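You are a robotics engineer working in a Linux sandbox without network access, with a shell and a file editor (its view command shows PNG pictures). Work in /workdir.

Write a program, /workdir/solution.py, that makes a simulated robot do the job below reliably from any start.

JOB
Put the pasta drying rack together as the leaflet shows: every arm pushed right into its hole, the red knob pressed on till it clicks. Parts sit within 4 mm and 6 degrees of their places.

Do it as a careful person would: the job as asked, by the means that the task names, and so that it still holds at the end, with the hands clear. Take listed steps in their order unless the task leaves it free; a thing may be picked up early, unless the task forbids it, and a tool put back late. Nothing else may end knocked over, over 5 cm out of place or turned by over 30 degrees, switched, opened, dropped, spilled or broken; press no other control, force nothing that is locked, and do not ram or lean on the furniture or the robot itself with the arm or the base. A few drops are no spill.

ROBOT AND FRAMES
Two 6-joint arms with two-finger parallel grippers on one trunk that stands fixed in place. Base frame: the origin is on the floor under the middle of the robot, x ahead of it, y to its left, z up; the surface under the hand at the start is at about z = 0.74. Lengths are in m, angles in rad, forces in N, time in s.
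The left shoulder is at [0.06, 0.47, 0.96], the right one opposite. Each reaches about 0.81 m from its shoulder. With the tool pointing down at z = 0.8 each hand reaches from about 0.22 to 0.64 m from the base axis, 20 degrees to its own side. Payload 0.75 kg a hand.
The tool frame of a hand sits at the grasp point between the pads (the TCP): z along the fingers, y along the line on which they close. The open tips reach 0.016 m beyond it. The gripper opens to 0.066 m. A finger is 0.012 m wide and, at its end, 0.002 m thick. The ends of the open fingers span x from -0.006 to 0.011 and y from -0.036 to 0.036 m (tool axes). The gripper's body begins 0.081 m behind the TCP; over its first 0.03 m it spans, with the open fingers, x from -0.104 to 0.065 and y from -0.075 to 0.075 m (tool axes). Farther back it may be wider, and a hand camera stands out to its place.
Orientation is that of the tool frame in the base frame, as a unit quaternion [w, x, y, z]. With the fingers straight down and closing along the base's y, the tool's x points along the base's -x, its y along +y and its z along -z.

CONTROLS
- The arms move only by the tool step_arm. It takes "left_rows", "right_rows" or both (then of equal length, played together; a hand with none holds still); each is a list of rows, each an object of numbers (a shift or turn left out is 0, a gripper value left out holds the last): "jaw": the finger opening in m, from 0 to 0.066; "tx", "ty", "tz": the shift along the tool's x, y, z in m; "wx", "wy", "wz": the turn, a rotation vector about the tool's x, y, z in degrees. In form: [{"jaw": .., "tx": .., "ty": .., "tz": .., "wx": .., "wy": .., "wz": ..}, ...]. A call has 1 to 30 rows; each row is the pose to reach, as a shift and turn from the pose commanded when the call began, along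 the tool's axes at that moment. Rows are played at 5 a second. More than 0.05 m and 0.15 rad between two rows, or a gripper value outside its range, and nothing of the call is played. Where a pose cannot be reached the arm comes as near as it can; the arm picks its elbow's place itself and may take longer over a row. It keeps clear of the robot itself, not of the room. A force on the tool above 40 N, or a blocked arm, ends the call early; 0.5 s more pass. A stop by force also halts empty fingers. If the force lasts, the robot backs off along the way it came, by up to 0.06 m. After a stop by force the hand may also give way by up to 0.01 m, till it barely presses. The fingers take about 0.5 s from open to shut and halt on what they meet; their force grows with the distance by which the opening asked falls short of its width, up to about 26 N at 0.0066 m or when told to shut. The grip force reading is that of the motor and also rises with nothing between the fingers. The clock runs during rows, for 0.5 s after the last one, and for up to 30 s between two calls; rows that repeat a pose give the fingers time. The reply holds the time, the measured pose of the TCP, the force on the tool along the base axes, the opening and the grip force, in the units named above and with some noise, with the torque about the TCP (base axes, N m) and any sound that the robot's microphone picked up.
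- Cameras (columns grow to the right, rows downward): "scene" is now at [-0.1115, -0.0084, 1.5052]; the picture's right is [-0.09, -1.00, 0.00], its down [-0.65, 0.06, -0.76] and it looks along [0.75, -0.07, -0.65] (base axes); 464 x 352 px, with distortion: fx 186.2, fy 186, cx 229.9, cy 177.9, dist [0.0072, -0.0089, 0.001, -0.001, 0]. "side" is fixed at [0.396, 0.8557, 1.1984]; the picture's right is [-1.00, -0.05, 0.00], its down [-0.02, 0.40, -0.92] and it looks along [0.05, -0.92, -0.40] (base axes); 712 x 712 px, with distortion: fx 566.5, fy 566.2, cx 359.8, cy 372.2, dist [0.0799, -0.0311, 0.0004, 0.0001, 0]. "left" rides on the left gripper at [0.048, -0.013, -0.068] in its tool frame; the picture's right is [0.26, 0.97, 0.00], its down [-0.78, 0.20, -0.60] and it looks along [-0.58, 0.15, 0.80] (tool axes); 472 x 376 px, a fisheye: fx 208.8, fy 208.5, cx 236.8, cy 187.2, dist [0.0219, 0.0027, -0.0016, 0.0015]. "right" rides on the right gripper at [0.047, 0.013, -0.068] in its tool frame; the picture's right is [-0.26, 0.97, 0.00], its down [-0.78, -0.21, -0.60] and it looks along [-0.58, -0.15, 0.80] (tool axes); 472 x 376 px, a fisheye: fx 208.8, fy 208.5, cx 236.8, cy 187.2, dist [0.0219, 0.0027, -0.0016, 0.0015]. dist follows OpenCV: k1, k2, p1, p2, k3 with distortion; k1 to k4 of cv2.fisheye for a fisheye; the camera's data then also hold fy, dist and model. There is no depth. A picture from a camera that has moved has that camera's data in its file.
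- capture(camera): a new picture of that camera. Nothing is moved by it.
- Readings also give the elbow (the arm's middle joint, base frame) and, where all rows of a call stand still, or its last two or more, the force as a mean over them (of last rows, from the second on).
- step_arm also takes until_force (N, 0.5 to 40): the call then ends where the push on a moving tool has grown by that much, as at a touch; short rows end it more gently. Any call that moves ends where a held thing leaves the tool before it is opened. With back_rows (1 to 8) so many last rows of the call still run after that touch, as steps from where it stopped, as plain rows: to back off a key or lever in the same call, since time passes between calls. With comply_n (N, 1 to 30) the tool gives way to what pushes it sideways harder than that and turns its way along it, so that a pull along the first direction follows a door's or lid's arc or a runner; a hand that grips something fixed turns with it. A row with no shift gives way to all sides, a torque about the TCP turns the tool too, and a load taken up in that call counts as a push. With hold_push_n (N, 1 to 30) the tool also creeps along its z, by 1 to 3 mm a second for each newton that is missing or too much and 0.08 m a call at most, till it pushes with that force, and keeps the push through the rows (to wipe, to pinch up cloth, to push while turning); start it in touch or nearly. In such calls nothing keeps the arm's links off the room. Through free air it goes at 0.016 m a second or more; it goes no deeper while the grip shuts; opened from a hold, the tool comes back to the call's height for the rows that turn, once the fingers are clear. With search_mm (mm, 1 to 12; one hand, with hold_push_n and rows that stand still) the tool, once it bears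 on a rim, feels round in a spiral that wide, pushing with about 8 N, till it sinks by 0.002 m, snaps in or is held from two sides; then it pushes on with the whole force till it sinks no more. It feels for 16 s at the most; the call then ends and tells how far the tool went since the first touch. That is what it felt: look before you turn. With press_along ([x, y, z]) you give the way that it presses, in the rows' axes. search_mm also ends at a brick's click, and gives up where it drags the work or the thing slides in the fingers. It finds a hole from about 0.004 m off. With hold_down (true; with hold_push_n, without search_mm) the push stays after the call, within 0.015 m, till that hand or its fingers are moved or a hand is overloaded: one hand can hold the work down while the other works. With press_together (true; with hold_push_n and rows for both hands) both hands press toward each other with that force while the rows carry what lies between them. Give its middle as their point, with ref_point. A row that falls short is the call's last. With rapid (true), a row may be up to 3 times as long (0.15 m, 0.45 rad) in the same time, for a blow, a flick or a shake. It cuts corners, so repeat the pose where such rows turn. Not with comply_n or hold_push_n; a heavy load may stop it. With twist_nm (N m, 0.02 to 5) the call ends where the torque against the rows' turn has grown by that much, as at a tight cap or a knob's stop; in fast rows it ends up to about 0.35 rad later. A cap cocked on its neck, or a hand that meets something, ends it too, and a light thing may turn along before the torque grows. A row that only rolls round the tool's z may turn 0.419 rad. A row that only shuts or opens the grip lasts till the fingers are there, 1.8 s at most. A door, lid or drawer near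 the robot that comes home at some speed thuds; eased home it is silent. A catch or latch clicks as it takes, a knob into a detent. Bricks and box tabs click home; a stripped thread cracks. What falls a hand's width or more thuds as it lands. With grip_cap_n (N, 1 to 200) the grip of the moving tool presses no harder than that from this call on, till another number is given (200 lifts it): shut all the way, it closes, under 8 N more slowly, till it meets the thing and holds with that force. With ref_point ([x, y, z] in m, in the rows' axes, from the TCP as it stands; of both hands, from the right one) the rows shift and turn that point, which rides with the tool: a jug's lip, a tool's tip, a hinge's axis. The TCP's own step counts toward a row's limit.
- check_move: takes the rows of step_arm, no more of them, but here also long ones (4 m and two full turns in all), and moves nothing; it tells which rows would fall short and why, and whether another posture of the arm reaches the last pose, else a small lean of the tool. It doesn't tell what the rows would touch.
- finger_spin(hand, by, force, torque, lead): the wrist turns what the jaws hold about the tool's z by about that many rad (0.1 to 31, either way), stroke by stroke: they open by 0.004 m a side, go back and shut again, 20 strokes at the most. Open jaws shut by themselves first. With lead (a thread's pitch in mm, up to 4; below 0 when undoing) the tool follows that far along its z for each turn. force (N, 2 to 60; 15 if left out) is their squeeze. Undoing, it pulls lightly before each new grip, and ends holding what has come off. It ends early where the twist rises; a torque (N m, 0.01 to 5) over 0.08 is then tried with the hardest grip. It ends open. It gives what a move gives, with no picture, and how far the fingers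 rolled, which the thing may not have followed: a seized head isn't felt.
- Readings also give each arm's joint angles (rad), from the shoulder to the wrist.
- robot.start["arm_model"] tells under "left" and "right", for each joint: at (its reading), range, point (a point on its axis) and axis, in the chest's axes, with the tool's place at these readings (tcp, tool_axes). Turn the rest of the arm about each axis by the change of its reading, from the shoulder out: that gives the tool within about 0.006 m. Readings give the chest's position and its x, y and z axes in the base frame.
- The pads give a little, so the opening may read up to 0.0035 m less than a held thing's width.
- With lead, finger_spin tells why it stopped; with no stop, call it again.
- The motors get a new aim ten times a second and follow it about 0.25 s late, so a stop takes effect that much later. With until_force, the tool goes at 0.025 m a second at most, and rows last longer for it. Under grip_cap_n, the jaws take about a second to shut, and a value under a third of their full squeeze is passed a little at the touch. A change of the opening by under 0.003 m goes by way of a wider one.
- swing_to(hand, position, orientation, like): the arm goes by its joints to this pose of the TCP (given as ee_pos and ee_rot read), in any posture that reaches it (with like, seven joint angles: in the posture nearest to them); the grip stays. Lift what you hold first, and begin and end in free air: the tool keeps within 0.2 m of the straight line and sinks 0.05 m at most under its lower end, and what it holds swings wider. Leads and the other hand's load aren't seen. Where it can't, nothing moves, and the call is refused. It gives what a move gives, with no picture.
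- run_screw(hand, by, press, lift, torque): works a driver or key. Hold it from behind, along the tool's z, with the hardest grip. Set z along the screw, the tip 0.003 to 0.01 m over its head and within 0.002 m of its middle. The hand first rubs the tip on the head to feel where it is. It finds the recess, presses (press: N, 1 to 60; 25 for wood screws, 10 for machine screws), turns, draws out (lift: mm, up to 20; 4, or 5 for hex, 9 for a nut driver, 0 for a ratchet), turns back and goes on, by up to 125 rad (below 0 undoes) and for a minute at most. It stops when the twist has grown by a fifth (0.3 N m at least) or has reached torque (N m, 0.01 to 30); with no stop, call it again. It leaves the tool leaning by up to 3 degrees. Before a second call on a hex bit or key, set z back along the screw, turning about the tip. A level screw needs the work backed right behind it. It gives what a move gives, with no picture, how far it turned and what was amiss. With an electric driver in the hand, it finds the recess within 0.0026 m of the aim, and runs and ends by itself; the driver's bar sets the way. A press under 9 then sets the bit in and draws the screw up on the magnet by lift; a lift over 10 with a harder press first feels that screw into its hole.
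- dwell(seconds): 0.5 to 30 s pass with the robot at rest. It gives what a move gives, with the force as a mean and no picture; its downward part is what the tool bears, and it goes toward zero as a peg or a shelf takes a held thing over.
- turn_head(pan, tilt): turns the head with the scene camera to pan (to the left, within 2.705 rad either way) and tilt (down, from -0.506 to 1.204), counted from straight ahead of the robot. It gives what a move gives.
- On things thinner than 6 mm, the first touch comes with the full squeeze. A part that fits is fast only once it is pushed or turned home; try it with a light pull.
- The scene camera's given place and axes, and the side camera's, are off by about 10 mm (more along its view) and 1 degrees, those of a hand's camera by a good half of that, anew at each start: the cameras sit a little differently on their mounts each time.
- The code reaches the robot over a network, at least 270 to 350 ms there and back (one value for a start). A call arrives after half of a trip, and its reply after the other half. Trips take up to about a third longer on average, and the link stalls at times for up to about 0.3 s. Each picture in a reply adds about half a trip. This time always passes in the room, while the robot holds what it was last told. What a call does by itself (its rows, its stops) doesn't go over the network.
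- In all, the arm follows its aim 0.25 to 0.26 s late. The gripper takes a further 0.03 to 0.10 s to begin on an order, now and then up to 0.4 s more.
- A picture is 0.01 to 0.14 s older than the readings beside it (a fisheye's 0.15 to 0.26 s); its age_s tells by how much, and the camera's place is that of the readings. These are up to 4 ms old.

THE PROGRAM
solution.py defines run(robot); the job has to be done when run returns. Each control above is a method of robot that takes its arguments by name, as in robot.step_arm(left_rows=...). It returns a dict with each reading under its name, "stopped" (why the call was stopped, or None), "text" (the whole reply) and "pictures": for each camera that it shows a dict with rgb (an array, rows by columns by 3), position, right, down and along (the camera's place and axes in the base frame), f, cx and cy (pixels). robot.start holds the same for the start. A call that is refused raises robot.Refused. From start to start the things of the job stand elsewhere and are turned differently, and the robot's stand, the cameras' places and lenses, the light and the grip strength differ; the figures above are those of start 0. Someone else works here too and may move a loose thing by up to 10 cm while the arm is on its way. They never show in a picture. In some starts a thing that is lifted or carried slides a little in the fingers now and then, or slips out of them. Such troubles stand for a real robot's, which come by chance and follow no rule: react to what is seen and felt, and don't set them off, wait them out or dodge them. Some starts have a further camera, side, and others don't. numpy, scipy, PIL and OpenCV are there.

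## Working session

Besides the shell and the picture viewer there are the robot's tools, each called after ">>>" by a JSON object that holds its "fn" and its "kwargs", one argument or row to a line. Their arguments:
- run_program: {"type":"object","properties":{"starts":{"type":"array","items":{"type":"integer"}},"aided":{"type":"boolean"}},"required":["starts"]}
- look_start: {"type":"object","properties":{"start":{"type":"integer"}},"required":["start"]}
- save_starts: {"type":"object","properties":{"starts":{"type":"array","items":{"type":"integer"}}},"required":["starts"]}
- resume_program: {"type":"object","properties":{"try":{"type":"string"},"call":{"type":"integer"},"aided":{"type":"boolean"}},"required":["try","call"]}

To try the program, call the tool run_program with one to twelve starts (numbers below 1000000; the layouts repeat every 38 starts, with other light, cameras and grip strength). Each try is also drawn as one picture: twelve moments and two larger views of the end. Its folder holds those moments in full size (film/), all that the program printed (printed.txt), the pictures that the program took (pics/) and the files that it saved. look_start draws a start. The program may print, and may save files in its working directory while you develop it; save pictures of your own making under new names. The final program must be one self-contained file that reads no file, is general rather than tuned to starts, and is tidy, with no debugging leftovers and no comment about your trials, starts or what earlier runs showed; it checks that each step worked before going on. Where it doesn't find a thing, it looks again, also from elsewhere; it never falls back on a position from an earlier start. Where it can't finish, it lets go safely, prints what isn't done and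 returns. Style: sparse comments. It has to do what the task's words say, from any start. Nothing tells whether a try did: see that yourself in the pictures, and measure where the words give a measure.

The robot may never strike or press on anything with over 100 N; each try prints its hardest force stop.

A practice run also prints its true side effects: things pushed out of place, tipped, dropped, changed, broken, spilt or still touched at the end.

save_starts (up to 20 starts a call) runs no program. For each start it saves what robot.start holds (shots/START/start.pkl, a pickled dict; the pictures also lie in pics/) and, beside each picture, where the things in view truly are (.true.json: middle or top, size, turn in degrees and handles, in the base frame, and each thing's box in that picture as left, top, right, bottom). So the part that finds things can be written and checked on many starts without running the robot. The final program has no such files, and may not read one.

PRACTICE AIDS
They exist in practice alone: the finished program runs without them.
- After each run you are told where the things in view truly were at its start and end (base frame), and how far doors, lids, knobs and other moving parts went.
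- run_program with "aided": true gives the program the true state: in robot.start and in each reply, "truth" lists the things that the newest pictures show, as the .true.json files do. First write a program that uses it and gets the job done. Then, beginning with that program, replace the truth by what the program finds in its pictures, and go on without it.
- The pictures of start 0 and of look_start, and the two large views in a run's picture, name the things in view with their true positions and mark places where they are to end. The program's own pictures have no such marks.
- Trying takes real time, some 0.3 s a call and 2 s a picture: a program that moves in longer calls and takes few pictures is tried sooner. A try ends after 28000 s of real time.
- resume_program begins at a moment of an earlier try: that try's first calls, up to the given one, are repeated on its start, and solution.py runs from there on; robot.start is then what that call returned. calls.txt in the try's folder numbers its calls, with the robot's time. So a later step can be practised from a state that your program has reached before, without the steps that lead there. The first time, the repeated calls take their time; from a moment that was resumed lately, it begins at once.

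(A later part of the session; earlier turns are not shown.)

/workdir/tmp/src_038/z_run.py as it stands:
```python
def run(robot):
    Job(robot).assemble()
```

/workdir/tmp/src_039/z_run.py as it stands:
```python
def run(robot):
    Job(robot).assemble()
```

```bash
cd /workdir && wc -l src/*.py && cat src/g_job.py src/z_run.py
```

```text
   94 src/a_geo.py
  222 src/b_vis.py
  157 src/c_shapes.py
  128 src/c_tones.py
  156 src/d_arm.py
  265 src/e_rig.py
  253 src/f_joint.py
  710 src/g_job.py
   14 src/z_run.py
 1999 total
# ---------------------------------------------------------------- the job

TRIES = 8
MAKESHIFT = 15  # the cost of a grasp that serves only to lay a part down better
HOME = np.array([0.465, 0])
SEAT, CROWN = frame(-Z * TENON_LENGTH), frame(Z * (POST_LENGTH - PEG_LENGTH - PEG_END))
FACING = {"left": 105 * DEG, "right": -105 * DEG}
ALL_ROUND = np.arange(24) * 15 * DEG
FOOT_VIEWS = (0, 55, 0.36), (-45, 50, 0.3), (0, 30, 0.3), (45, 45, 0.3), (20, 70, 0.28)
FROM_ABOVE = [aim(*angles * DEG)
              for angles in lattice(range(0, 360, 15), (47, 58, 72, 88), (-25, 0, 25, 155, 180, 205))]


@dataclass
class Spot:
    """Where a part seems to be."""
    name: str
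    pose: np.ndarray


def cheapest(options):
    return min(options, key=lambda option: option[0])


def grasps(part, pose):
    """Ways to take the part, as cost, the part's pose, and the tool's pose in the part's frame."""
    standing = pose[2, 2] > 0.9
    if part is KNOB and not standing:
        for R in FROM_ABOVE:
            G, slope = frame(R=pose[:3, :3].T @ R), abs(R[2, 1])
            cost = 2 * abs(G[2, 1]) + 3 * slope + 2 * max(G[2, 2] - 0.3, 0) + 10 * (abs(G[2, 1]) > 0.55)
            yield cost, pose, G @ frame(-PAD - Z * (0.005 + 0.02 * slope))
        return
    if part is DOWEL:
        heights, angles = (0.015, 0.005, 0.025), (45, 55, 65)
    elif part is STRAY:
        heights, angles = (0, 0.012, -0.012, 0.024, -0.024), (75, 65, 85, 55)
    elif standing:
        heights, angles = (0.2 if part is POST else 0.001,), (145, 135, 125, 155, 115, 105, 95)
    else:
        heights, angles = (0.15, 0.18, 0.12, 0.225, 0.04), (125, 115, 135, 105, 95, 145, 85, 75, 60, 45)
    back = 0.005 if part is KNOB else 0.003
    ends, roll = ((np.eye(4),), 0) if part in (POST, KNOB) else ((np.eye(4), DOWN), np.pi)
    for end, height, (rank, angle) in itertools.product(ends, heights, enumerate(angles)):
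        T, off = pose @ end, abs(height - heights[0])
        for way in ALL_ROUND if standing else heading(-T[2]) + np.array([0, -15, 15] if part is POST else [0]) * DEG:
            G = frame(Z * height) @ turn(Z * way) @ turn(Y * angle * DEG) @ turn(Z * roll)
            yield 0.1 * rank + 25 * off + MAKESHIFT * (off > 0.05), T, G @ frame(-PAD - Z * back)


def entry(part, H, G):
    return [H @ frame(Z * d) @ inv(part.tip) @ G for d in (-0.055 if part is POST else -0.035, 0, part.depth + 0.012)]


def vantage(target, azimuth, elevation, distance):
    """The tool's pose that shows target just clear of the fingertips."""
    R = aim(azimuth, elevation + 19 * DEG)
    return frame(target - distance * aim(azimuth, elevation)[:, 2], R) @ frame([-0.048, 0, 0.068])


class Job(Rig):
    def __init__(self, robot):
        super().__init__(robot)
        self.skew, self.foot, self.rack, self.count = np.zeros(3), None, None, 0
        self.scene, self.old_streaks, self.pan, self.crowned = None, 0, None, False
        self.spots, self.vacated, self.tried, self.tries = {}, [], [], 0

    def holder(self):
        return next((arm for arm in self.arms if arm.part), None)

    def park(self, *arms):
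        for arm in sorted(arms or self.arms, key=lambda arm: -arm.pose[2, 3]):
            T = frame(np.array([0.33, -0.44, 1.13]) * arm.flip, aim(0, 55 * DEG))
            if norm(gap(arm.pose, T)[:3]) > 0.03:
                arm.travel(arm.inverse(T)[0][0, 0])

    def prepare(self):
        for arm in self.arms:
            arm.rise()
        self.park()
        for arm in self.arms:
            arm.grip(OPEN)
            if self.tries:
                arm.slide(arm.pose @ turn(X * 0.12 * (self.tries - TRIES / 2 - 0.5)))
            if arm.mount is None and not arm.calibrate():
                raise Trouble(f"the {arm.side} camera doesn't show its fingers")

    # -------------------------------------------------------- looking

    def register(self):
        """Measures the errors of the joints' readings and of the head camera by looking at the foot from many sides."""
        self.skew, sights = np.zeros(3), []
        self.survey()
        posts = [spot.pose[1, 3] for spot in self.spots[POST][:1]]
        for arm in self.arms[::-1] if posts and posts[0] > self.foot[1, 3] else self.arms:
            for azimuth, elevation, distance in FOOT_VIEWS:
                centre = self.foot[:3, 3]
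                with suppress(Trouble):
                    self.watch(arm, centre, heading(centre - arm.shoulder) + azimuth * DEG, elevation * DEG, distance)
                    sights.append((arm, arm.q, inv(arm.forward(arm.q)) @ self.see_foot(arm, True)[1]))
            self.park()
        if min(sum(sight[0] is arm for sight in sights) for arm in self.arms) < 2:
            raise Unseen("the foot wasn't seen often enough")

        def misfit(x):
            foot = frame([x[12], x[13], 0]) @ self.foot @ turn(Z * x[14])
            errors = dict(zip(self.arms, (x[:6], x[6:12])))
            gaps = [gap(foot, arm.forward(q + errors[arm]) @ T) / np.repeat([0.002, 0.012], 3) for arm, q, T in sights]
            return np.concatenate(gaps + [x[:12] / np.tile([0.03, 0.012, 0.015, 0.05, 0.035, 0.035], 2)])

        fit = least_squares(misfit, np.zeros(15), loss="soft_l1", x_scale=0.01)
        if np.abs(fit.fun).max() > 6:
            raise Trouble("the looks at the foot don't agree")
        for arm, error in zip(self.arms, (fit.x[:6], fit.x[6:12])):
            arm.error = arm.error + error
        self.skew += np.r_[fit.x[12:14], 0]

    def overview(self, pan=0):
        if pan != self.pan:
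            self.call("turn_head", pan=pan, tilt=0.85)
            self.pan = pan
        view = View(self.picture("scene"))
        view.pose = frame(self.skew) @ view.pose
        return Overview(view)

    def other_views(self):
        yield from (self.overview(pan) for pan in (0.5, -0.5))
        for arm, x in itertools.product(self.arms, (0.4, 0.65)):
            target = np.array([x, -0.2, TABLE]) * arm.flip
            with suppress(Trouble):
                self.watch(arm, target, heading(target - arm.shoulder), 60 * DEG, 0.38)
                scene = Overview(arm.look())
                self.park()
                yield scene

    def seek(self, name):
        """Places of a thing that haven't failed twice, looking from elsewhere if the head shows none."""
        for scene in itertools.chain([self.scene], self.other_views()):
            found = [T for T in scene.find(name, self.known()) if self.failures(T) < 2]
            if found:
                return found
        self.tried.clear()
        raise Unseen(f"no {name} was found")

    def survey(self):
        """Finds where everything is, roughly, from the head camera."""
        self.park()
        self.scene = self.overview()
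        self.slabs = [(T, (0.155, 0.095)) for T in self.scene.boards]
        self.bodies = {f"rails {k}": placed(T, RAILS) for k, T in enumerate(self.scene.boards)}
        if self.rack is not None:
            self.note_rack(self.rack)
        for part, used in ((POST, self.rack is not None), (DOWEL, self.count == len(HOLES)), (KNOB, self.crowned)):
            held = part is not DOWEL and any(arm.part is part for arm in self.arms)
            self.note_spots(part, [] if used or held else self.scene.find(part.name, NOTHING))
        if self.missing():
            self.scene.old_streaks = self.old_streaks
        else:
            self.old_streaks = cv2.dilate(self.scene.streaks, np.ones((3, 3)))
        self.note_spots(STRAY, self.scene.strays(self.known()) if self.missing() else [])
        self.foot = self.seek("foot")[0]
        self.slabs.insert(0, (self.foot, (FOOT_HALF, FOOT_HALF)))
        if self.rack is not None and norm(self.foot[:2, 3] - self.rack[:2, 3]) > 0.02:
            self.note_rack(frame(np.r_[self.foot[:2, 3], self.rack[2, 3]], self.rack[:3, :3]))

    def note_spots(self, part, poses):
        self.spots[part] = [Spot(f"{part.name} {k}", T) for k, T in enumerate(poses)]
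        wide = part.balls + [0, 0, 0, 0.008 * (part is KNOB)]
        for spot in self.spots[part][:len(HOLES) if part is DOWEL else 1]:
            self.bodies[spot.name] = placed(spot.pose, wide)

    def known(self):
        return np.vstack([NOTHING] + [balls + [0, 0, 0, 0.01 * (name == "rack")]
                                      for name, balls in self.bodies.items() if not name.startswith("stray")])

    def missing(self):
        """Whether an arm is neither in the rack, nor in a rest, nor in a hand."""
        return self.rack is not None and self.count + len(self.spots[DOWEL]) + bool(self.holder()) < len(HOLES)

    def promising(self, part):
        return any(self.failures(spot.pose) < 2 for spot in self.spots[part])

    def candidates(self, part):
        if not self.promising(part):
            self.note_spots(part, self.seek(part.name))
        return self.spots[part]

    def failures(self, T):
        return sum(norm(T[:3, 3] - p) < 0.025 for p in self.tried)

    def correct(self, shift, near, radius):
        """Moves the things round near by the error that a closer look has shown."""
        for name, balls in self.bodies.items():
            if name != "rack" and norm(balls[:, :3].mean(0) - near) < radius:
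                self.bodies[name] = balls + np.r_[shift, 0]
        self.slabs = [(frame(shift * (norm(T[:3, 3] - near) < radius)) @ T, half) for T, half in self.slabs]

    def note_rack(self, T):
        self.rack = T
        arms = [placed(H, rod(Z * 0.005, -Z * 0.117, 0.007)) for H in HOLES[:self.count]]
        knob = [placed(CROWN, KNOB.balls)] * self.crowned
        self.bodies["rack"] = placed(T, np.vstack([POST.balls] + arms + knob))

    def rack_shape(self, eye):
        return rack_shape(eye, self.count)

    def see_rack(self, arm, yaw=0.06):
        view = arm.look()
        T = view.search(self.rack_shape, self.rack, view.doubt(self.rack, 0.01, yaw)).pose
        fit = locate(view, self.rack_shape, *view.whirl(self.rack_shape, T, 6), "rack")
        self.note_rack(view.upright(fit.pose, FOOT_TOP - TENON_LENGTH))
        return fit.pose

    def see_site(self, arm):
        seen = self.see_rack(arm)
        return self.rack, seen

    def recognise(self, view, part, T):
        if part is POST:
            lying = T[2, 2] < 0.9
            cov = view.doubt(T, 0.02) + spread(0, [0.08, 0.08, 0], Z * 0.12) * lying
            T = locate(view, plain_post_shape, T, cov, "post", True).pose
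            ways = [T, T @ frame(Z * (POST_LENGTH + TENON_LENGTH)) @ DOWN] if lying else [T]
            best = max((view.whirl(post_shape, T) for T in ways), key=lambda way: view.refine(post_shape, *way).score)
            return locate(view, post_shape, *best, "post").pose
        if part is KNOB:
            ball = view.search(knob_shape, T, view.doubt(T, 0.012, 0.05) + spread(0.003, 0)).pose
            return respun(locate(view, knob_shape, *view.tumble(knob_shape, ball), "knob").pose, T)
        cov = view.doubt(T, 0.012, 0.05) + spread([0.008, 0.008, 0.015], [0.08, 0.08, 0]) * (part is STRAY)
        return respun(locate(view, part.loose_shape, T, cov, part.name, True).pose, T)

    def watch(self, arm, target, azimuth, elevation, distance, keep_off=NOTHING):
        """Takes the camera as near to the wanted view of target as it can get with room to spare."""
        tilts = [e for e in np.arange(-30, 41, 10) * DEG if e >= 0 or elevation + e > 28 * DEG]
        changes = lattice(np.arange(-60, 61, 10) * DEG, tilts, distance * np.array([0, 0.14, 0.28]))
        poses = [[vantage(target, azimuth + a, elevation + e, distance + d)] for a, e, d in changes]
        q, ease = (np.concatenate(x) for x in zip(arm.ease(poses, 0), arm.ease(poses, 1)))
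        q, cost = q[ease > 0.04, 0], (np.tile(np.abs(changes) @ [1, 1.2, 8], 2) - ease)[ease > 0.04]
        self.bodies["other hand"] = keep_off
        try:
            room = self.room(arm, q, OPEN, ignore=("other arm",)) if len(q) else np.zeros(0)
            if not (room > 0.012).any():
                raise Trouble(f"the {arm.side} hand has nowhere to look from")
            cost += 60 * (0.03 - room).clip(0) + 100 * (room <= 0.012) + 0.04 * np.abs(q - arm.q).sum(1)
        finally:
            del self.bodies["other hand"]
        if arm.elbow_room(q[cost.argmin()]) < 0.04:
            self.park(self.other(arm))
        arm.travel(q[cost.argmin()], OPEN)

    # -------------------------------------------------------- taking and leaving

    def entries(self, arm, part, G, holes):
        """For each way into a hole: its cost, and the postures along it."""
        q, ease = arm.ease([entry(part, H, G) for _, H in holes])
        # Gripped steeply, a dowel shows its own hand too little of the post at the low holes.
        blind = (part is DOWEL and holes[0][1][2, 3] < 0.89) * 4 * max(0.68 - G[2, 2], 0)
        cost = np.array([cost for cost, _ in holes]) + blind - 3 * ease + 0.15 * np.abs(q[:, 1, 3])
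        return cost + 100 * (ease < 0.04) + 100 * awkward(part, G), q

    def plan(self, arm, part, spot, holes):
        """The best grasp that the arm can reach and bring to a hole: cost, part's pose, grasp, posture before it."""
        options = list(grasps(part, spot.pose))
        q, ease = arm.ease([[T @ G @ frame(-Z * 0.04), T @ G, frame(Z * 0.05) @ T @ G] for _, T, G in options])
        best, fallen = (100, None, None, None), part is POST and spot.pose[2, 2] < 0.9
        for k in np.flatnonzero(ease > 0.04):
            cost, T, G = options[k]
            cost += 0.15 * abs(q[k, 1, 3]) - 3 * ease[k]
            if holes:
                limit = 5 if part is KNOB else MAKESHIFT if fallen else 200
                cost += min(self.entries(arm, part, G, holes)[0].min(), limit)
            if cost < best[0]:
                room = self.room(arm, q[k], part.jaw, ignore=(spot.name, "other arm")).min()
                cost += 60 * max(0.004 - room, 0) + 100 * (room < -0.012)
                best = cheapest([best, (cost, T, G, q[k, 0])])
        return best

    def close_on(self, arm, part, shape, T, G):
        """Homes in on the part from a little way off, and grips it."""
        for far in (True, False):
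            view = arm.look()
            pose = locate(view, shape, T, view.doubt(T, 0.002), part.name, far).pose
            T = pose if part is POST else respun(pose, T)
            if far:
                arm.slide(T @ G @ frame(-Z * (0.022 if part is STRAY else 0.015)))
        if part is STRAY:
            arm.touch(T @ G)
        else:
            arm.slide(T @ G)
            arm.settle(T @ G, 0.0015, 3)
        held = inv(arm.pose) @ T
        arm.clasp(part.width, part is not POST)
        if not -0.006 < arm.width - part.width < 0.003:
            self.let_go(arm, part)
            raise Trouble(f"the fingers missed the {part.name}")
        return frame(-Y * apply(held, G[:3, 3] * Z)[1]) @ held
< truncated lines 307-430 >
... = view.upright(fit.pose, FOOT_TOP)
        if learn:
            shift = foot[:3, 3] - self.foot[:3, 3]
            self.skew = self.skew + shift
            self.correct(shift, foot[:3, 3], np.inf)
        self.foot = foot
        return foot, fit.pose

    def work_place(self):
        """The place for the foot that suits both arms best, with a clear way to it and room to turn."""
        start = self.foot[:3, 3]
        places = lattice(np.arange(0.38, 0.6, 0.01), np.arange(-0.14, 0.15, 0.01), [FOOT_TOP])
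        ways = start + (places - start)[:, None] * np.linspace(0.3, 1, 8)[:, None]
        room = {f"board {k}": norm((np.abs(apply(inv(T), ways)[..., :2]) - half).clip(0), axis=2)
                for k, (T, half) in enumerate(self.slabs[1:])}
        room.update({name: norm(ways[..., None, :2] - balls[:, :2], axis=3).min(2) - 0.02
                     for name, balls in self.bodies.items() if name != "rack"})
        cost = norm((places[:, :2] - HOME) * [1.5, 1], axis=1)
        cost += 10 * (0.126 - np.min([*room.values(), np.ones(ways.shape[:2])], 0)).clip(0).max(1)
        lasting = [r[:, -1] for name, r in room.items() if not name.startswith("post")]
        return places[np.argmin(cost + 0.5 * (0.17 - np.min([*lasting, np.ones(len(places))], 0)).clip(0))]

    def astray(self):
        return (self.work_place() - self.rack[:3, 3]) * [1, 1, 0]

    def place_foot(self):
        """Slides the foot until the head sees it where both hands can work at it."""
        self.survey()
        for _ in range(3):
            shift = self.work_place() - self.foot[:3, 3]
            if self.holder() or norm(shift) < 0.04:
                return
            self.draw_foot(shift)
            self.survey()

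    def draw_foot(self, shift):
        """Slides the foot by the fingertips in its socket, if a hand has room for that."""
        choices = []
        for arm, pitch, swerve in itertools.product(self.arms, (75, 65, 55), (0, -25, 25, -50, 50)):
            R = aim(heading(self.foot[:3, 3] - arm.shoulder) + swerve * DEG, pitch * DEG)
            T = frame(self.foot[:3, 3] - Z * 0.009, R) @ frame([-PAD[0], 0, -0.016])
            q, ease = arm.ease([[frame(s) @ T for s in (Z * 0.06, Z * 0, shift / 2, shift, shift + Z * 0.04)]])
            room = spacing(arm.body(q[0], 0), self.known()).min()
            cost = 0.01 * (abs(swerve) - pitch) - 2 * ease[0] + 40 * max(0.04 - room, 0)
            choices.append((cost + 100 * (ease[0] < 0.04 or room < 0.015), arm, T))
        cost, arm, T = cheapest(choices)
        if cost > 50:
            return
        G = inv(self.foot) @ T
        arm.travel(arm.inverse(frame(Z * 0.06) @ T)[0][0, 0], OPEN)
        T = self.see_foot(arm)[1] @ G
        arm.grip(0)
        arm.slide(frame(Z * 0.02) @ T)
        arm.settle(frame(Z * 0.018) @ T, 0.002)
        arm.slide(T, step=0.005, free=False)
        arm.slide(frame(shift + unit(shift) * 0.008) @ T, step=0.005, free=False)
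        arm.slide(frame(-unit(shift) * 0.003) @ arm.pose, frame(Z * 0.05) @ arm.pose, free=False)
        arm.grip(OPEN)

    def sockets(self):
        """The four ways the post fits the foot; those that face the first hole to a hand cost least."""
        return [(0.4 * min(abs(wrap(heading(T[:, 0]) - way)) for way in FACING.values()), T @ DOWN)
                for T in (self.foot @ Q for Q in QUARTERS)]

    def set_post(self):
        self.place_foot()
        arm = self.holder() or self.fetch_any(POST, self.sockets())
        watcher, site, seen, hole = self.bring(arm, self.sockets, self.see_foot, 100 * DEG, 35 * DEG, 0.165)
        joint = Joint(arm, watcher, foot_shape, site, seen, hole)
        if not joint.drive(joint.enter()):
            joint.back_off(0.03)
            raise Trouble("the post wouldn't go right in")
        self.let_go(arm, POST)
        self.bodies["post"] = placed(site @ hole @ DOWN @ SEAT, POST.balls)
        seat = joint.last @ hole @ DOWN @ SEAT
        x = gap(seat, locate(watcher.look(), self.rack_shape, seat, spread(0.005, 0.04), "post", True).pose)
        if abs(x[2]) > 0.004 or norm(x[:2]) > 0.007:
            raise Trouble("the post isn't down in the foot")
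        self.note_rack(site @ hole @ DOWN @ SEAT)

    def turn_rack(self, angle):
        """Turns the rack by the top of its post, as far as one stroke allows, and walks it toward its place."""
        options, tracks, height = [], [], 0.231 if self.count > 6 else 0.224
        for share, (rank, pitch), way in itertools.product((1, 0.7, 0.5, 0.3), enumerate((50, 40, 60)), ALL_ROUND):
            G = turn(Z * way) @ frame([-0.004, 0, height], aim(0, pitch * DEG)) @ frame(-PAD)
            stroke = angle * share + np.sign(angle) * 5 * DEG
            track = [self.rack @ turn(Z * a) @ G for a in np.linspace(0, stroke, 9)]
            tracks.append([frame(Z * 0.02) @ track[0] @ frame(-Z * 0.06)] + track + [track[-1] @ frame(-Z * 0.05)])
            options.append((2 * (1 - share) + 0.1 * rank, G, stroke))
        choices = []
        for arm in (arm for arm in self.arms if not arm.part):
            q, ease = arm.ease(tracks)
            choices += [(options[k][0] - 2 * ease[k] + 0.1 * np.abs(q[k, :, 3]).max(), arm, q[k, 0], *options[k][1:])
                        for k in np.flatnonzero(ease > 0.1)]
        if not choices:
            raise Trouble("the rack is out of reach")
        _, arm, q, G, stroke = cheapest(choices)
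        arm.travel(q, OPEN)
        T = self.see_rack(arm)
        arm.slide(T @ G @ frame(-Z * 0.035))
        self.close_on(arm, POST, self.rack_shape, T, G)
        start, centre, astray = arm.pose, (arm.pose @ inv(G))[:3, 3], self.astray()
        shift = unit(astray) * min(norm(astray), 0.012 * abs(stroke))

        def pose(t, rise):
            return frame(centre + shift * t + Z * rise) @ turn(Z * stroke * t) @ frame(-centre) @ start

        # Rising as it turns, the tenon takes weight off the foot; else the post would slip between the pads.
        rise, eased = 0.002 + min(0.008 * abs(stroke), 0.01), 1 - 3 * DEG / abs(stroke)
        try:
            arm.slide(*[pose(t, 0.002 + (rise - 0.002) * t) for t in np.linspace(0, 1, 25)],
                      *[pose(eased, rise * t) for t in (1, 0.5, 0, 0)], free=False)
        finally:
            made = rotvec(arm.pose @ inv(start))[2]
            followed = np.sign(made) * max(abs(made) - 3 * DEG, 0)
            self.note_rack(frame(shift * made / stroke) @ self.rack @ turn(Z * followed))
            self.let_go(arm, POST)
        self.see_rack(arm, 0.12)

    def needed_turn(self, arm, i):
        """How far to turn the rack so that the arm can work at hole i."""
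        G = inv(arm.held) if arm.part else next(grasps(DOWEL, frame(R=aim(0, 0))))[2]
        off = wrap(FACING[arm.side] - heading(-(self.rack @ HOLES[i])[:, 2]))
        angles = np.r_[0, off + np.arange(-40, 41, 5) * DEG]
        ease = arm.ease([entry(DOWEL, self.rack @ turn(Z * a) @ HOLES[i], G) for a in angles])[1]
        if abs(off) < 28 * DEG and ease[0] > 0.1:
            return 0
        near = np.minimum(np.minimum(ease[1:-2], ease[2:-1]), ease[3:])
        angle = angles[2:-1][np.argmax(near - 0.25 * np.abs(angles[2:-1] - off))]
        return angle if abs(angle) > 8 * DEG else 0

    def face(self, arm, i):
        for k in range(10):
            angle = self.needed_turn(arm, i)
            if not angle and (arm.part or k > 4 or norm(self.astray() * [1.5, 1, 0]) < 0.06):
                return
            self.turn_rack(angle or np.pi / 2)
            self.park()
        raise Trouble("the rack wouldn't turn")

    def bores(self, i):
        return [(0, self.rack @ HOLES[i])]

    def fetch_dowel(self, i):
        options, spots = [], self.candidates(DOWEL)
        for arm in self.arms:
            angle = self.needed_turn(arm, i)
            holes = [(0, self.rack @ turn(Z * angle) @ HOLES[i])]
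            for spot in spots:
                cost = self.plan(arm, DOWEL, spot, holes)[0] + abs(angle) + 3 * self.failures(spot.pose)
                options.append((cost, arm, spot))
        cost, arm, spot = cheapest(options)
        if cost > 50:
            self.tried += [spot.pose[:3, 3] for spot in spots]
            raise Trouble("no loose arm is within reach")
        self.face(arm, i)
        self.fetch(arm, DOWEL, spot, self.bores(i))
        return arm

    def insert_dowel(self, i):
        arm = self.holder() or self.fetch_dowel(i)
        if awkward(arm.part, inv(arm.held)):
            raise Stuck("the arm sits badly in the fingers")
        if self.entries(arm, DOWEL, inv(arm.held), self.bores(i))[0][0] > 50 or self.tries > 1:
            self.face(arm, i)
        watcher, site, seen, hole = self.bring(arm, partial(self.bores, i), self.see_site, 80 * DEG, 8 * DEG, 0.15)
        joint = Joint(arm, watcher, partial(rack_shape, count=i), site, seen, hole)
        joint.stroke(joint.enter())
        self.count = i + 1
        self.note_rack(self.rack)
        self.let_go(arm, DOWEL)

    def gauge(self, arm, i):
        """How deep arm i sits in its hole, and its pose."""
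        view = arm.look()
        H = locate(view, self.rack_shape, self.rack, view.doubt(self.rack, 0.008, 0.06), "rack", True).pose @ HOLES[i]
        cov = spread([0.0015, 0.0015, 0.008], [0.05, 0.02, 0.01], Z * 0.06)
        T = locate(view, DOWEL.sunk_shape, H @ frame(Z * (0.022 - DOWEL_HALF)), cov, f"arm {i + 1}", True).pose
        return apply(inv(H) @ T, Z * DOWEL_HALF)[2], respun(T, H)

    def seat_dowel(self, i):
        """Measures arm i from where it can be gripped, and strokes it on while it stands proud."""
        T, options = self.rack @ HOLES[i] @ frame(Z * (HOLE_DEPTH - DOWEL_HALF)), []
        for arm, angle in itertools.product(self.arms, (45, 55, 65)):
            G = turn(Y * angle * DEG) @ turn(Z * np.pi) @ frame(-PAD)
            back = 0.05 + 0.01 * (self.tries % 3)
            q, ease = arm.ease([[T @ G @ frame(-Z * back), T @ G, T @ frame(Z * 0.015) @ G]])
            options.append((norm(q[0, 0] - arm.q) + 0.05 * angle + 100 * (ease[0] < 0.02), arm, G, q[0, 0]))
        cost, arm, G, q = cheapest(options)
        if cost > 50:
            raise Trouble(f"arm {i + 1} is out of reach")
        arm.travel(q, DOWEL.jaw)
        for aside in (0, 0.001, -0.001):
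            depth, T = self.gauge(arm, i)
            if depth > 0.0271 - 0.0003 * min(self.tries, 5):
                return
            T = T @ frame(Y * aside)
            arm.slide(T @ G @ frame(-Z * 0.015))
            arm.settle(T @ G)
            arm.grip(DOWEL.width + 0.007)
            arm.grip(0, 1)
            with suppress(Trouble):
                arm.nudge(*np.outer(np.linspace(0.002, HOLE_DEPTH + 0.014 - depth, 9), T[:3, 2]))
            self.let_go(arm, DOWEL)
        raise Trouble(f"arm {i + 1} wouldn't go right in")

    def set_dowel(self, i):
        self.survey()
        worth_seeking = self.promising(STRAY) or (not self.promising(DOWEL) and self.tries % 2)
        if self.missing() and not self.holder() and worth_seeking:
            self.put_back(self.fetch_any(STRAY, []))
            self.survey()
        if self.count == i or len(self.spots[DOWEL]) > 7 - i:
            self.count = i
            self.insert_dowel(i)
        self.seat_dowel(i)

    def crowns(self):
        return [(0, self.rack @ frame(Z * POST_LENGTH) @ turn(Z * a) @ DOWN) for a in ALL_ROUND]

    def press_knob(self):
        arm = self.holder() or self.fetch_any(KNOB, self.crowns())
        watcher, site, seen, hole = self.bring(arm, self.crowns, self.see_site, 105 * DEG, 15 * DEG, 0.145)
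        joint = Joint(arm, watcher, self.rack_shape, site, seen, hole)
        joint.enter()
        if not joint.press():
            raise Trouble("the knob didn't click")
        self.crowned = True
        self.note_rack(self.rack)
        self.let_go(arm, KNOB)
        return watcher

    def set_knob(self):
        self.survey()
        if self.crowned:
            watcher = self.arms[self.tries % 2]
            top = apply(self.rack, Z * POST_LENGTH)
            self.watch(watcher, top, heading(top - watcher.shoulder), 20 * DEG, 0.16)
        else:
            watcher = self.press_knob()
        view = watcher.look()
        crown = locate(view, self.rack_shape, self.rack, view.doubt(self.rack, 0.01, 0.06), "rack", True).pose @ CROWN
        knob = locate(view, KNOB.sunk_shape, crown, spread([0.001, 0.001, 0.004], 0.03), "knob on the post", True).pose
        if gap(crown, knob)[2] > 0.005:
            raise Trouble("the knob stands proud")

    # -------------------------------------------------------- carrying on after trouble

    def withdraw(self, arm):
        """Takes a hand that is close to something a little way up or back, whichever gives more room."""
        poses = [frame(Z * up) @ arm.pose @ frame(-Z * back)
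                 for up, back in ((0, 0), (0.03, 0.03), (0, 0.04), (0.04, 0))]
        ways = [(T, arm.trace([T], arm.q)) for T in poses]
        rooms = [(min(self.room(arm, q, arm.width, arm.load)[0], 0.03), T) for T, q in ways if q is not None]
        T = max(rooms, key=lambda option: option[0], default=(0, poses[0]))[1]
        if T is not poses[0]:
            arm.slide(T)

    def recover(self, trouble):
        for arm in self.arms:
            if arm.part and arm.width < arm.part.width - 0.007:
                arm.part = None
            with suppress(Trouble):
                if not arm.part:
                    arm.grip(max(arm.width, DOWEL.jaw))
                self.withdraw(arm)
        if self.holder() and (isinstance(trouble, Stuck) or self.tries == 3):
            with suppress(Trouble):
                self.put_back(self.holder())

    def attempt(self, step):
        for self.tries in range(TRIES):
            try:
                return step()
            except (Trouble, ValueError) as trouble:
                self.recover(trouble)
                if self.tries == TRIES - 1:
                    raise Trouble(trouble)

    def stand_clear(self):
        if self.holder():
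            self.put_back(self.holder())
        self.park()

    def agenda(self):
        steps = {"readying the hands": self.prepare, "finding the foot": self.register,
                 "placing the foot": self.place_foot, "fitting the post": self.set_post}
        steps.update({f"fitting arm {i + 1}": partial(self.set_dowel, i) for i in range(len(HOLES))})
        return {**steps, "pressing on the knob": self.set_knob}


def run(robot):
    job = Job(robot)
    agenda = job.agenda()
    try:
        for name in list(agenda):
            job.attempt(agenda[name])
            del agenda[name]
        print("The rack is put together.")
    except Trouble as trouble:
        print(f"Stopped because {trouble}. Not done: {', '.join(agenda)}.")
    try:
        job.attempt(job.stand_clear)
    except Trouble as trouble:
        print(f"The hands aren't clear because {trouble}.")
```

```bash
cd /workdir && cat src/c_tones.py; sed -n 305,432p src/g_job.py
```

```text
# ---------------------------------------------------------------- finding things from afar
# A stencil's rows are points of a thing with a weight: above 0 on it, below 0 just beside it.

CELL = 0.004
FIELD = np.stack(np.meshgrid(np.arange(0.12, 0.92, CELL), np.arange(-0.72, 0.72, CELL), 0, indexing="ij"), -1)[:, :, 0]

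# Log brightness, red over green and green over blue, all against the table: mean, then spread.
TONES = {"table": [[0, 0, 0], [0.18, 0.025, 0.035]], "wood": [[-0.15, 0.045, 0.075], [0.22, 0.03, 0.045]],
         "foot": [[-0.4, 0.26, 0.14], [0.25, 0.06, 0.08]], "board": [[-0.9, -0.01, -0.07], [0.25, 0.06, 0.1]],
         "knob": [[-0.8, 0.75, 0], [0.45, 0.22, 0.25]]}


def lattice(xs, ys, zs):
    return np.array(list(itertools.product(xs, ys, zs)), float)


def stencil(on, beside):
    return np.vstack([np.c_[P, np.full(len(P), sign / len(P))] for P, sign in ((on, 1), (beside, -1))])


def bar_stencil(r, z0, z1):
    along, off = np.linspace(z0 + r / 2, z1 - r / 2, 14), 1.25 * r + 0.007
    ends = lattice([0], [-r / 2, 0, r / 2], [z0 - off, z1 + off])
    return stencil(lattice([0], [-r / 3, r / 3], along), np.vstack([lattice([0], [-off, off], along), ends]))


FOOT_STENCIL = stencil(np.vstack([outline(h, h, 0.02)[::2, :3] for h in (0.072, 0.045)]),
                       outline(0.095, 0.095, 0.035)[:, :3]) - [0, 0, FOOT_HEIGHT / 2, 0]
RUNGS = [frame([x, 0, 0.018], aim(np.pi / 2, 0)) for x in np.arange(-0.14, 0.036, 0.002)]
POST_STENCIL = bar_stencil(POST_R, TENON_LENGTH, POST_LENGTH)
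STRAY_STENCIL = stencil(lattice([0], [0], np.linspace(-0.07, 0.07, 15)),
                        np.vstack([lattice([0], [-0.004, 0, 0.004], [-0.11, -0.1, -0.09, 0.09, 0.1, 0.11]),
                                   lattice([0], [-0.015, 0.015], np.linspace(-0.07, 0.07, 8))]))
RUNG_STENCIL = stencil(*[lattice([0], [-off, off], [-0.03, -0.015, 0, 0.015, 0.03]) for off in (0.02, 0.002)])
RAIL_STENCIL = stencil(*[lattice(np.arange(0.05, 0.13, 0.015) * s, [-0.047, 0.047], [0.01]) for s in (1, -1)])
BOARD_STENCIL = np.vstack([stencil(*[np.vstack([outline(0.155 + d, 0.095 + d, 0.02)[::2, :3] for d in rings])
                                     for rings in ((-0.018, -0.007), (0.012, 0.025))]),
                           RAIL_STENCIL * [1, 1, 1, 0.25]])
KNOB_STENCIL = stencil(arc(0.012, 0, 0, np.pi, 8)[:, :3], arc(0.034, 0, 0, np.pi, 12)[:, :3])


class Overview:
    """A picture sorted by colour and laid out on level planes."""

    def __init__(self, view):
        self.view, self.planes, self.old_streaks = view, {}, 0
        r, g, b = np.log(cv2.GaussianBlur(view.rgb, (0, 0), 0.6) + 8).transpose(2, 0, 1)
        light = (r + g + b) / 3
        tone = np.dstack([light, r - g + 0.18 * light, g - b + 0.15 * light])
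        uv = view.project(FIELD[45:170:3, 55:-55:3] + Z * TABLE)
        self.tone = tone - np.median(view.sample(uv, tone)[view.sample(uv, view.free) > 0.99], 0)
        odds = {name: np.exp(-0.5 * (((self.tone - mean) / size) ** 2).sum(2)) for name, (mean, size) in TONES.items()}
        self.maps = {name: np.float32(p / (sum(odds.values()) + 0.005)) * view.free for name, p in odds.items()}

    def plane(self, name, z):
        if (name, z) not in self.planes:
            self.planes[name, z] = np.pad(self.view.sample(self.view.project(FIELD + Z * z), self.maps[name]), 80)
        return self.planes[name, z]

    def rate(self, name, marks, T):
        return self.view.sample(self.view.project(apply(T, marks[:, :3])), self.maps[name]) @ marks[:, 3]

    def rungs(self, board):
        """The dowels that lie square in the board's rests."""
        scores = np.array([[self.rate("board", RUNG_STENCIL, board @ T @ turn(X * a)) for a in (0, -0.25, 0.25)]
                           for T in RUNGS])
        return [board @ T for k, T in enumerate(RUNGS)
                if scores[k, 0] > 0.25 and scores[max(k - 15, 0):k + 16].argmax() == 3 * min(k, 15)]

    @cached_property
    def streaks(self):
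        """How strongly thin lines show: light ones, and dark ones on the open table, as under a dowel."""
        light = self.tone[..., 0]
        disc = cv2.getStructuringElement(cv2.MORPH_ELLIPSE, (11, 11) if self.view.fisheye else (5, 5))
        lighter, darker = (cv2.morphologyEx(light, kind, disc) for kind in (cv2.MORPH_TOPHAT, cv2.MORPH_BLACKHAT))
        return lighter + darker * (1 - cv2.dilate(self.maps["foot"] + self.maps["board"], disc))

    def strays(self, known):
        """Dowels that lie anywhere else: streaks that are new and don't belong to the known balls."""
        fresh = self.streaks - 0.8 * np.minimum(self.old_streaks, self.streaks)
        familiar = cv2.blur(sum(self.maps[name] for name in TONES), (5, 5)) > 0.4
        familiar = cv2.erode(np.uint8(familiar), np.ones((13, 13)))
        pale = cv2.dilate(self.maps["table"] + self.maps["wood"], np.ones((3, 3)))
        free = self.view.without(shell(known).reshape(len(known), -1, 3)).free
        self.maps["streak"], self.planes = fresh ** 2 / (fresh ** 2 + 0.05 ** 2) * pale * familiar * free, {}
        return self.scan("streak", STRAY_STENCIL, stances(TABLE + 0.014, 176, 4, aim(0, 0)), 0.33, 0.06)

    def open_table(self):
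        """For each cell of the field, how far the bare table reaches round it."""
        bare = self.view.sample(self.view.project(FIELD + Z * TABLE), self.maps["table"] + self.maps["wood"])
        return cv2.distanceTransform(np.uint8(cv2.blur(bare, (5, 5)) > 0.5), cv2.DIST_L2, 3) * CELL

    def scan(self, name, marks, stances, least, apart=0.1):
        """The likeliest poses of a thing that rests in one of the stances."""
        scores = np.zeros((len(stances),) + FIELD.shape[:2], np.float32)
        for score, T in zip(scores, stances):
            for (x, y, z), weight in zip(apply(T, marks[:, :3]), marks[:, 3]):
                i, j = 80 + round(x / CELL), 80 + round(y / CELL)
                score += float(weight) * self.plane(name, round(z, 3))[i:i + len(score), j:j + score.shape[1]]
        best, found = scores.max(0), []
        while best.max() > least and len(found) < 4:
            i, j = np.unravel_index(best.argmax(), best.shape)
            found.append(frame(FIELD[i, j]) @ stances[scores[:, i, j].argmax()])
            best[norm(FIELD - FIELD[i, j], axis=2) < apart] = 0
        return found

    @cached_property
    def boards(self):
        return self.scan("board", BOARD_STENCIL, stances(BOARD_TOP, 357, 3), 0.5, 0.17)[:2]

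    def find(self, name, known):
        if name == "stray arm":
            return self.strays(known)
        if name == "foot":
            return self.scan("foot", FOOT_STENCIL, stances(FOOT_TOP, 87, 3), 0.4)
        if name == "post":
            lying = [T @ frame(-Z * POST_LENGTH / 2) for T in stances(TABLE + POST_R + 0.004, 175, 5, aim(0, 0))]
            return (self.scan("wood", POST_STENCIL, stances(TABLE + 0.003), 0.45, 0.25)
                    + self.scan("wood", POST_STENCIL, lying, 0.36, 0.25))
        if name == "knob":
            return self.scan("knob", KNOB_STENCIL, stances(TABLE + 0.031), 0.35)
        return [T for board in self.boards for T in self.rungs(board)]


def stances(z, span=0, step=1, R=np.eye(3)):
    return [frame(Z * z, rot(Z * a * DEG) @ R) for a in np.arange(0, span + step / 2, step)]


            seen = self.recognise(arm.look(), part, T)
            if k and norm(gap(T, seen)[3:]) < 0.2:
                break
            if part is DOWEL and seen[2, 3] < BOARD_TOP + 0.011:
                part, holes = STRAY, []
            if part is not STRAY and norm((seen - T)[:2, 3]) < 0.018:
                self.correct((seen - T)[:3, 3] * [1, 1, 0], seen[:3, 3], 0.25)
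            self.bodies[spot.name] = placed(seen, part.balls)
            cost, T, G, q = self.plan(arm, part, Spot(spot.name, seen), holes)
            if cost > 50:
                raise Trouble(f"the {part.name} is out of reach")
            arm.travel(q, part.jaw)
        arm.held = self.close_on(arm, part, part.loose_shape, T, G)
        arm.part, arm.origin = part, arm.pose @ arm.held
        self.vacated += [frame(arm.origin[:3, 3], aim(heading(arm.origin[:, 2]), 0))] * (part is DOWEL)
        del self.bodies[spot.name]
        self.tried.pop()
        if part is POST and T[2, 2] < 0.9 and cost > MAKESHIFT - 3:
            self.drag(arm)
            raise Trouble("the post lies too far off")
        arm.slide(frame(Z * 0.05) @ arm.pose, step=0.006)
        felt(arm)

    def drag(self, arm):
        """Draws the fallen post over the table toward the shoulder, as far as the way is clear."""
        way = unit((arm.shoulder - arm.pose[:3, 3]) * [1, 1, 0])
        poses = [frame(way * d + Z * 0.001) @ arm.pose for d in np.arange(0, 0.125, 0.01)]
        q = arm.trace(poses, arm.q)
        if q is not None:
            room = self.room(arm, q, arm.width, arm.load)
            arm.slide(poses[np.cumprod(room[1:] > room[0] - 0.003).sum()], step=0.005, free=False)
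        self.let_go(arm, POST)

    def fetch_any(self, part, holes):
        spot = min(self.candidates(part), key=lambda spot: self.failures(spot.pose))
        cost, arm = cheapest((self.plan(arm, part, spot, holes)[0], arm) for arm in self.arms)
        if cost > 50:
            self.tried.append(spot.pose[:3, 3])
            raise Trouble(f"the {part.name} is out of reach")
        self.fetch(arm, part, spot, holes)
        return arm

    def let_go(self, arm, part):
        arm.slide(arm.pose, free=False)
        arm.part = None
        arm.grip(part.width + 0.007)
        arm.grip(part.jaw)
        arm.slide(arm.pose @ frame(-Z * 0.05))

    def free_rests(self, arm):
        """Poses of the hand, with costs, that lay its dowel in a rest. One that hangs swings level as it lands."""
        held = swung(arm.held, min(120 * DEG - np.arccos(arm.held[2, 2]), 0))
        G = inv(held)
        G = frame(-Z * (G[2, 3] - np.clip(G[2, 3], -0.025, 0.025))) @ turn(-Z * heading(G[:, 2])) @ G
        rests = [(0, T) for T in self.vacated] + [(2, board @ rest) for board, _ in self.slabs[1:] for rest in RESTS]
        costs, rests = zip(*[(cost, T @ end) for cost, T in rests for end in (np.eye(4), DOWN)])
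        loose = np.vstack([NOTHING] + [balls for name, balls in self.bodies.items() if "arm" in name])
        room = spacing(np.array([placed(T, DOWEL.balls) for T in rests]), loose).min(1)
        return [T @ G for T in rests], costs + 200 * (0.02 - room).clip(0)

    def berths(self, arm):
        """Poses of the hand, with their costs, that lay its knob on the open table so that it can be taken properly."""
        reach, apart = (norm((FIELD - p)[..., :2], axis=2) for p in (arm.shoulder, self.foot[:3, 3]))
        cost = np.abs(reach - 0.44) + 6 * (0.07 - self.scene.open_table()).clip(0)
        cost += 3 * (0.24 - apart).clip(0) + 0.2 * apart
        place = FIELD.reshape(-1, 3)[cost.argmin()] + Z * (TABLE + 0.018)
        poses = [frame(place, R) @ frame(-arm.held[:3, 3]) for R in FROM_ABOVE]
        axes = np.array([(T @ arm.held)[:3, 2] for T in poses])
        ease = arm.ease([[frame(place, aim(heading(-axis), 55 * DEG, np.pi))] for axis in axes])[1]
        return poses, 4 * np.abs(axes[:, 2] - 0.33) + 20 * (axes[:, 2] - 0.5).clip(0) - 3 * ease.clip(-0.3)

    def put_back(self, arm):
        with suppress(Unseen):
            felt(arm)
        if arm.part is POST:
            poses, cost = [arm.origin @ inv(arm.held)], 0
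        else:
            poses, cost = self.berths(arm) if arm.part is KNOB else self.free_rests(arm)
        lift = 0.05 if arm.part is POST else 0.09
        q, ease = arm.ease([[frame(Z * up) @ T for up in (lift, 0.002)] for T in poses])
        room = self.room(arm, q[:, 1], arm.part.jaw, ignore=("other arm",))
        k = np.argmin(cost - 2 * ease + 200 * (0.004 - room).clip(0) + 100 * (ease < 0.02))
        if ease[k] < 0:
            raise Trouble(f"the {arm.part.name} can't be put back")
        arm.travel(q[k, 0])
        arm.settle(frame(Z * 0.022) @ poses[k], 0.002)
        arm.slide(frame(Z * 0.002) @ poses[k], step=0.004, free=False)
        self.let_go(arm, arm.part)

    # -------------------------------------------------------- the steps

    def bring(self, arm, holes, see, side, elevation, distance):
        """Sets up the other hand to watch, then carries the held part to the hole."""
        watcher, part = self.other(arm), arm.part
        seen = site = None
        for _ in range(4):
            options = holes()
            cost, q = self.entries(arm, part, inv(arm.held), options)
            k = cost.argmin()
            if cost[k] > 50:
                raise Stuck(f"the {part.name} can't be brought to its hole like this")
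            H = options[k][1]
            if seen is not None and norm(gap(H, before)[:3]) < 0.015 and norm(gap(H, before)[3:]) < 0.3:
                break
            before, hand = H, arm.forward(q[k, 0])
            target = apply(H, -Z * 0.025) + Z * 0.02 if part is DOWEL else H[:3, 3]
            self.watch(watcher, target, heading(hand[:3, 2]) + side * watcher.flip[1], elevation, distance,
                       np.vstack(arm.body(q[k], arm.width, arm.load)))
            site, seen = see(watcher)
        arm.travel(q[k, 0])
        return watcher, site, seen, inv(site) @ H

    def see_foot(self, arm, learn=False):
        view = arm.look()
        fit = locate(view, foot_shape, self.foot, view.doubt(self.foot, 0.02, 0.07), "foot", True)
        foot = view.upright(fit.pose, FOOT_TOP)
        if learn:
            shift = foot[:3, 3] - self.foot[:3, 3]
            self.skew = self.skew + shift
            self.correct(shift, foot[:3, 3], np.inf)
        self.foot = foot
        return foot, fit.pose

    def work_place(self):
        """The place for the foot that suits both arms best, with a clear way to it and room to turn."""
        start = self.foot[:3, 3]
        places = lattice(np.arange(0.38, 0.6, 0.01), np.arange(-0.14, 0.15, 0.01), [FOOT_TOP])
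        ways = start + (places - start)[:, None] * np.linspace(0.3, 1, 8)[:, None]
```

```bash
cd /workdir && ls runs/066_start1007/pics | grep scene.png | tr '\n' ' '; echo; grep -n "turn_head" runs/066_start1007/calls.txt | head -20; cat runs/066_start1007/pics/969_scene.json; cat tools/dv.py | head -40
```

```text
000_scene.png 013_scene.png 048_scene.png 065_scene.png 066_scene.png 1003_scene.png 1005_scene.png 1007_scene.png 118_scene.png 203_scene.png 253_scene.png 313_scene.png 394_scene.png 470_scene.png 551_scene.png 642_scene.png 652_scene.png 746_scene.png 756_scene.png 758_scene.png 760_scene.png 820_scene.png 822_scene.png 824_scene.png 846_scene.png 848_scene.png 850_scene.png 869_scene.png 871_scene.png 873_scene.png 897_scene.png 899_scene.png 901_scene.png 969_scene.png 971_scene.png 973_scene.png 
10:10 15.3 s turn_head
705:705 1082.2 s turn_head
707:707 1085.6 s turn_head
766:766 1193.3 s turn_head
768:768 1196.6 s turn_head
770:770 1200.0 s turn_head
792:792 1233.6 s turn_head
794:794 1236.8 s turn_head
796:796 1240.0 s turn_head
815:815 1269.1 s turn_head
817:817 1272.3 s turn_head
819:819 1275.5 s turn_head
843:843 1312.7 s turn_head
845:845 1315.9 s turn_head
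847:847 1319.3 s turn_head
914:914 1440.6 s turn_head
916:916 1443.8 s turn_head
918:918 1447.2 s turn_head
948:948 1493.9 s turn_head
950:950 1497.2 s turn_head
{"position": [-0.1189, -0.0001, 1.4925], "right": [-0.0011, -1.0, 0.0], "down": [-0.7517, 0.0008, -0.6595], "along": [0.6595, -0.0007, -0.7517], "f": 229.4, "cx": 229.9, "cy": 177.9, "fy": 229.1, "dist": [0.0072, -0.0089, 0.001, -0.001, 0], "model": "radial", "age_s": 0.02}import sys,glob,pickle,json,time
sys.path.insert(0,'/workdir/tools')
for f in sorted(glob.glob('/workdir/src/[a-y]_*.py')): exec(compile(open(f).read(),f,'exec'))
np.set_printoptions(precision=4, suppress=True, linewidth=170)
import cam
def q2R(q): return Rotation.from_quat([q[1],q[2],q[3],q[0]]).as_matrix()
def tool(o,h): return frame(o[h+'_ee_pos'],q2R(o[h+'_ee_rot']))
def load(run):
    f=open((glob.glob(f'/workdir/runs/{run}/log.pkl')+glob.glob(f'/workdir/runs/{run}*/log.pkl'))[0],'rb'); L=[]
    while True:
        try: x=pickle.load(f)
        except Exception: return L
        if isinstance(x,list): return x
        L.append(x)
def shots(L,c):
    last=None
    for i,l in enumerate(L):
        n,o=l[0],l[2]
        if 'left_ee_pos' in o: last=o
        if n=='capture' and c in o['pictures']: yield i,o['pictures'][c],last,o.get('truth')
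def draw(v,items,sc=2,gamma=1):
    im=cv2.resize((255*(v.rgb[...,::-1]/255)**gamma*(0.7+0.3*v.free[...,None])).astype(np.uint8),None,fx=sc,fy=sc,interpolation=cv2.INTER_CUBIC)
    for (shape,T),c in zip(items,[(255,0,0),(0,255,0),(255,255,0),(255,0,255),(0,0,255)]*9):
        for u in v.project(apply(T,shape(v.eye(T))[:,:3])): cv2.circle(im,tuple(int(a) for a in np.clip((u+0.5)*sc,-1e4,1e4)),1,c,-1)
    return im
def crop(im,c,half,sc):
    c=np.clip((np.array(c)+.5)*sc,0,[im.shape[1],im.shape[0]]).astype(int); return cv2.copyMakeBorder(im,half,half,half,half,0)[c[1]:c[1]+2*half,c[0]:c[0]+2*half]
def sheet(ims,cols,out='/workdir/tmp/a.png',labels=None):
    h=max(i.shape[0] for i in ims); w=max(i.shape[1] for i in ims); S=np.zeros(((len(ims)+cols-1)//cols*h,cols*w,3),np.uint8)
    for k,im in enumerate(ims):
        im=im.copy()
        if labels: cv2.putText(im,str(labels[k]),(3,14),0,0.5,(0,255,0),1)
        S[k//cols*h:k//cols*h+im.shape[0],k%cols*w:k%cols*w+im.shape[1]]=im
    cv2.imwrite(out,S)
def bundle(items,mk,g0,gs,iters=6,scale=None,reaches=(2,2)):
    # items: [view,T,cov,prior,arg]; mk(g,arg)->shape ; shared parameters g
    g=np.array(g0,float); gs=np.array(gs,float); n=len(g)
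    for it in range(iters):
        Hs=np.diag(gs**-2.); bs=(g0-g)/gs**2; sh=[]
        for I in items:
```

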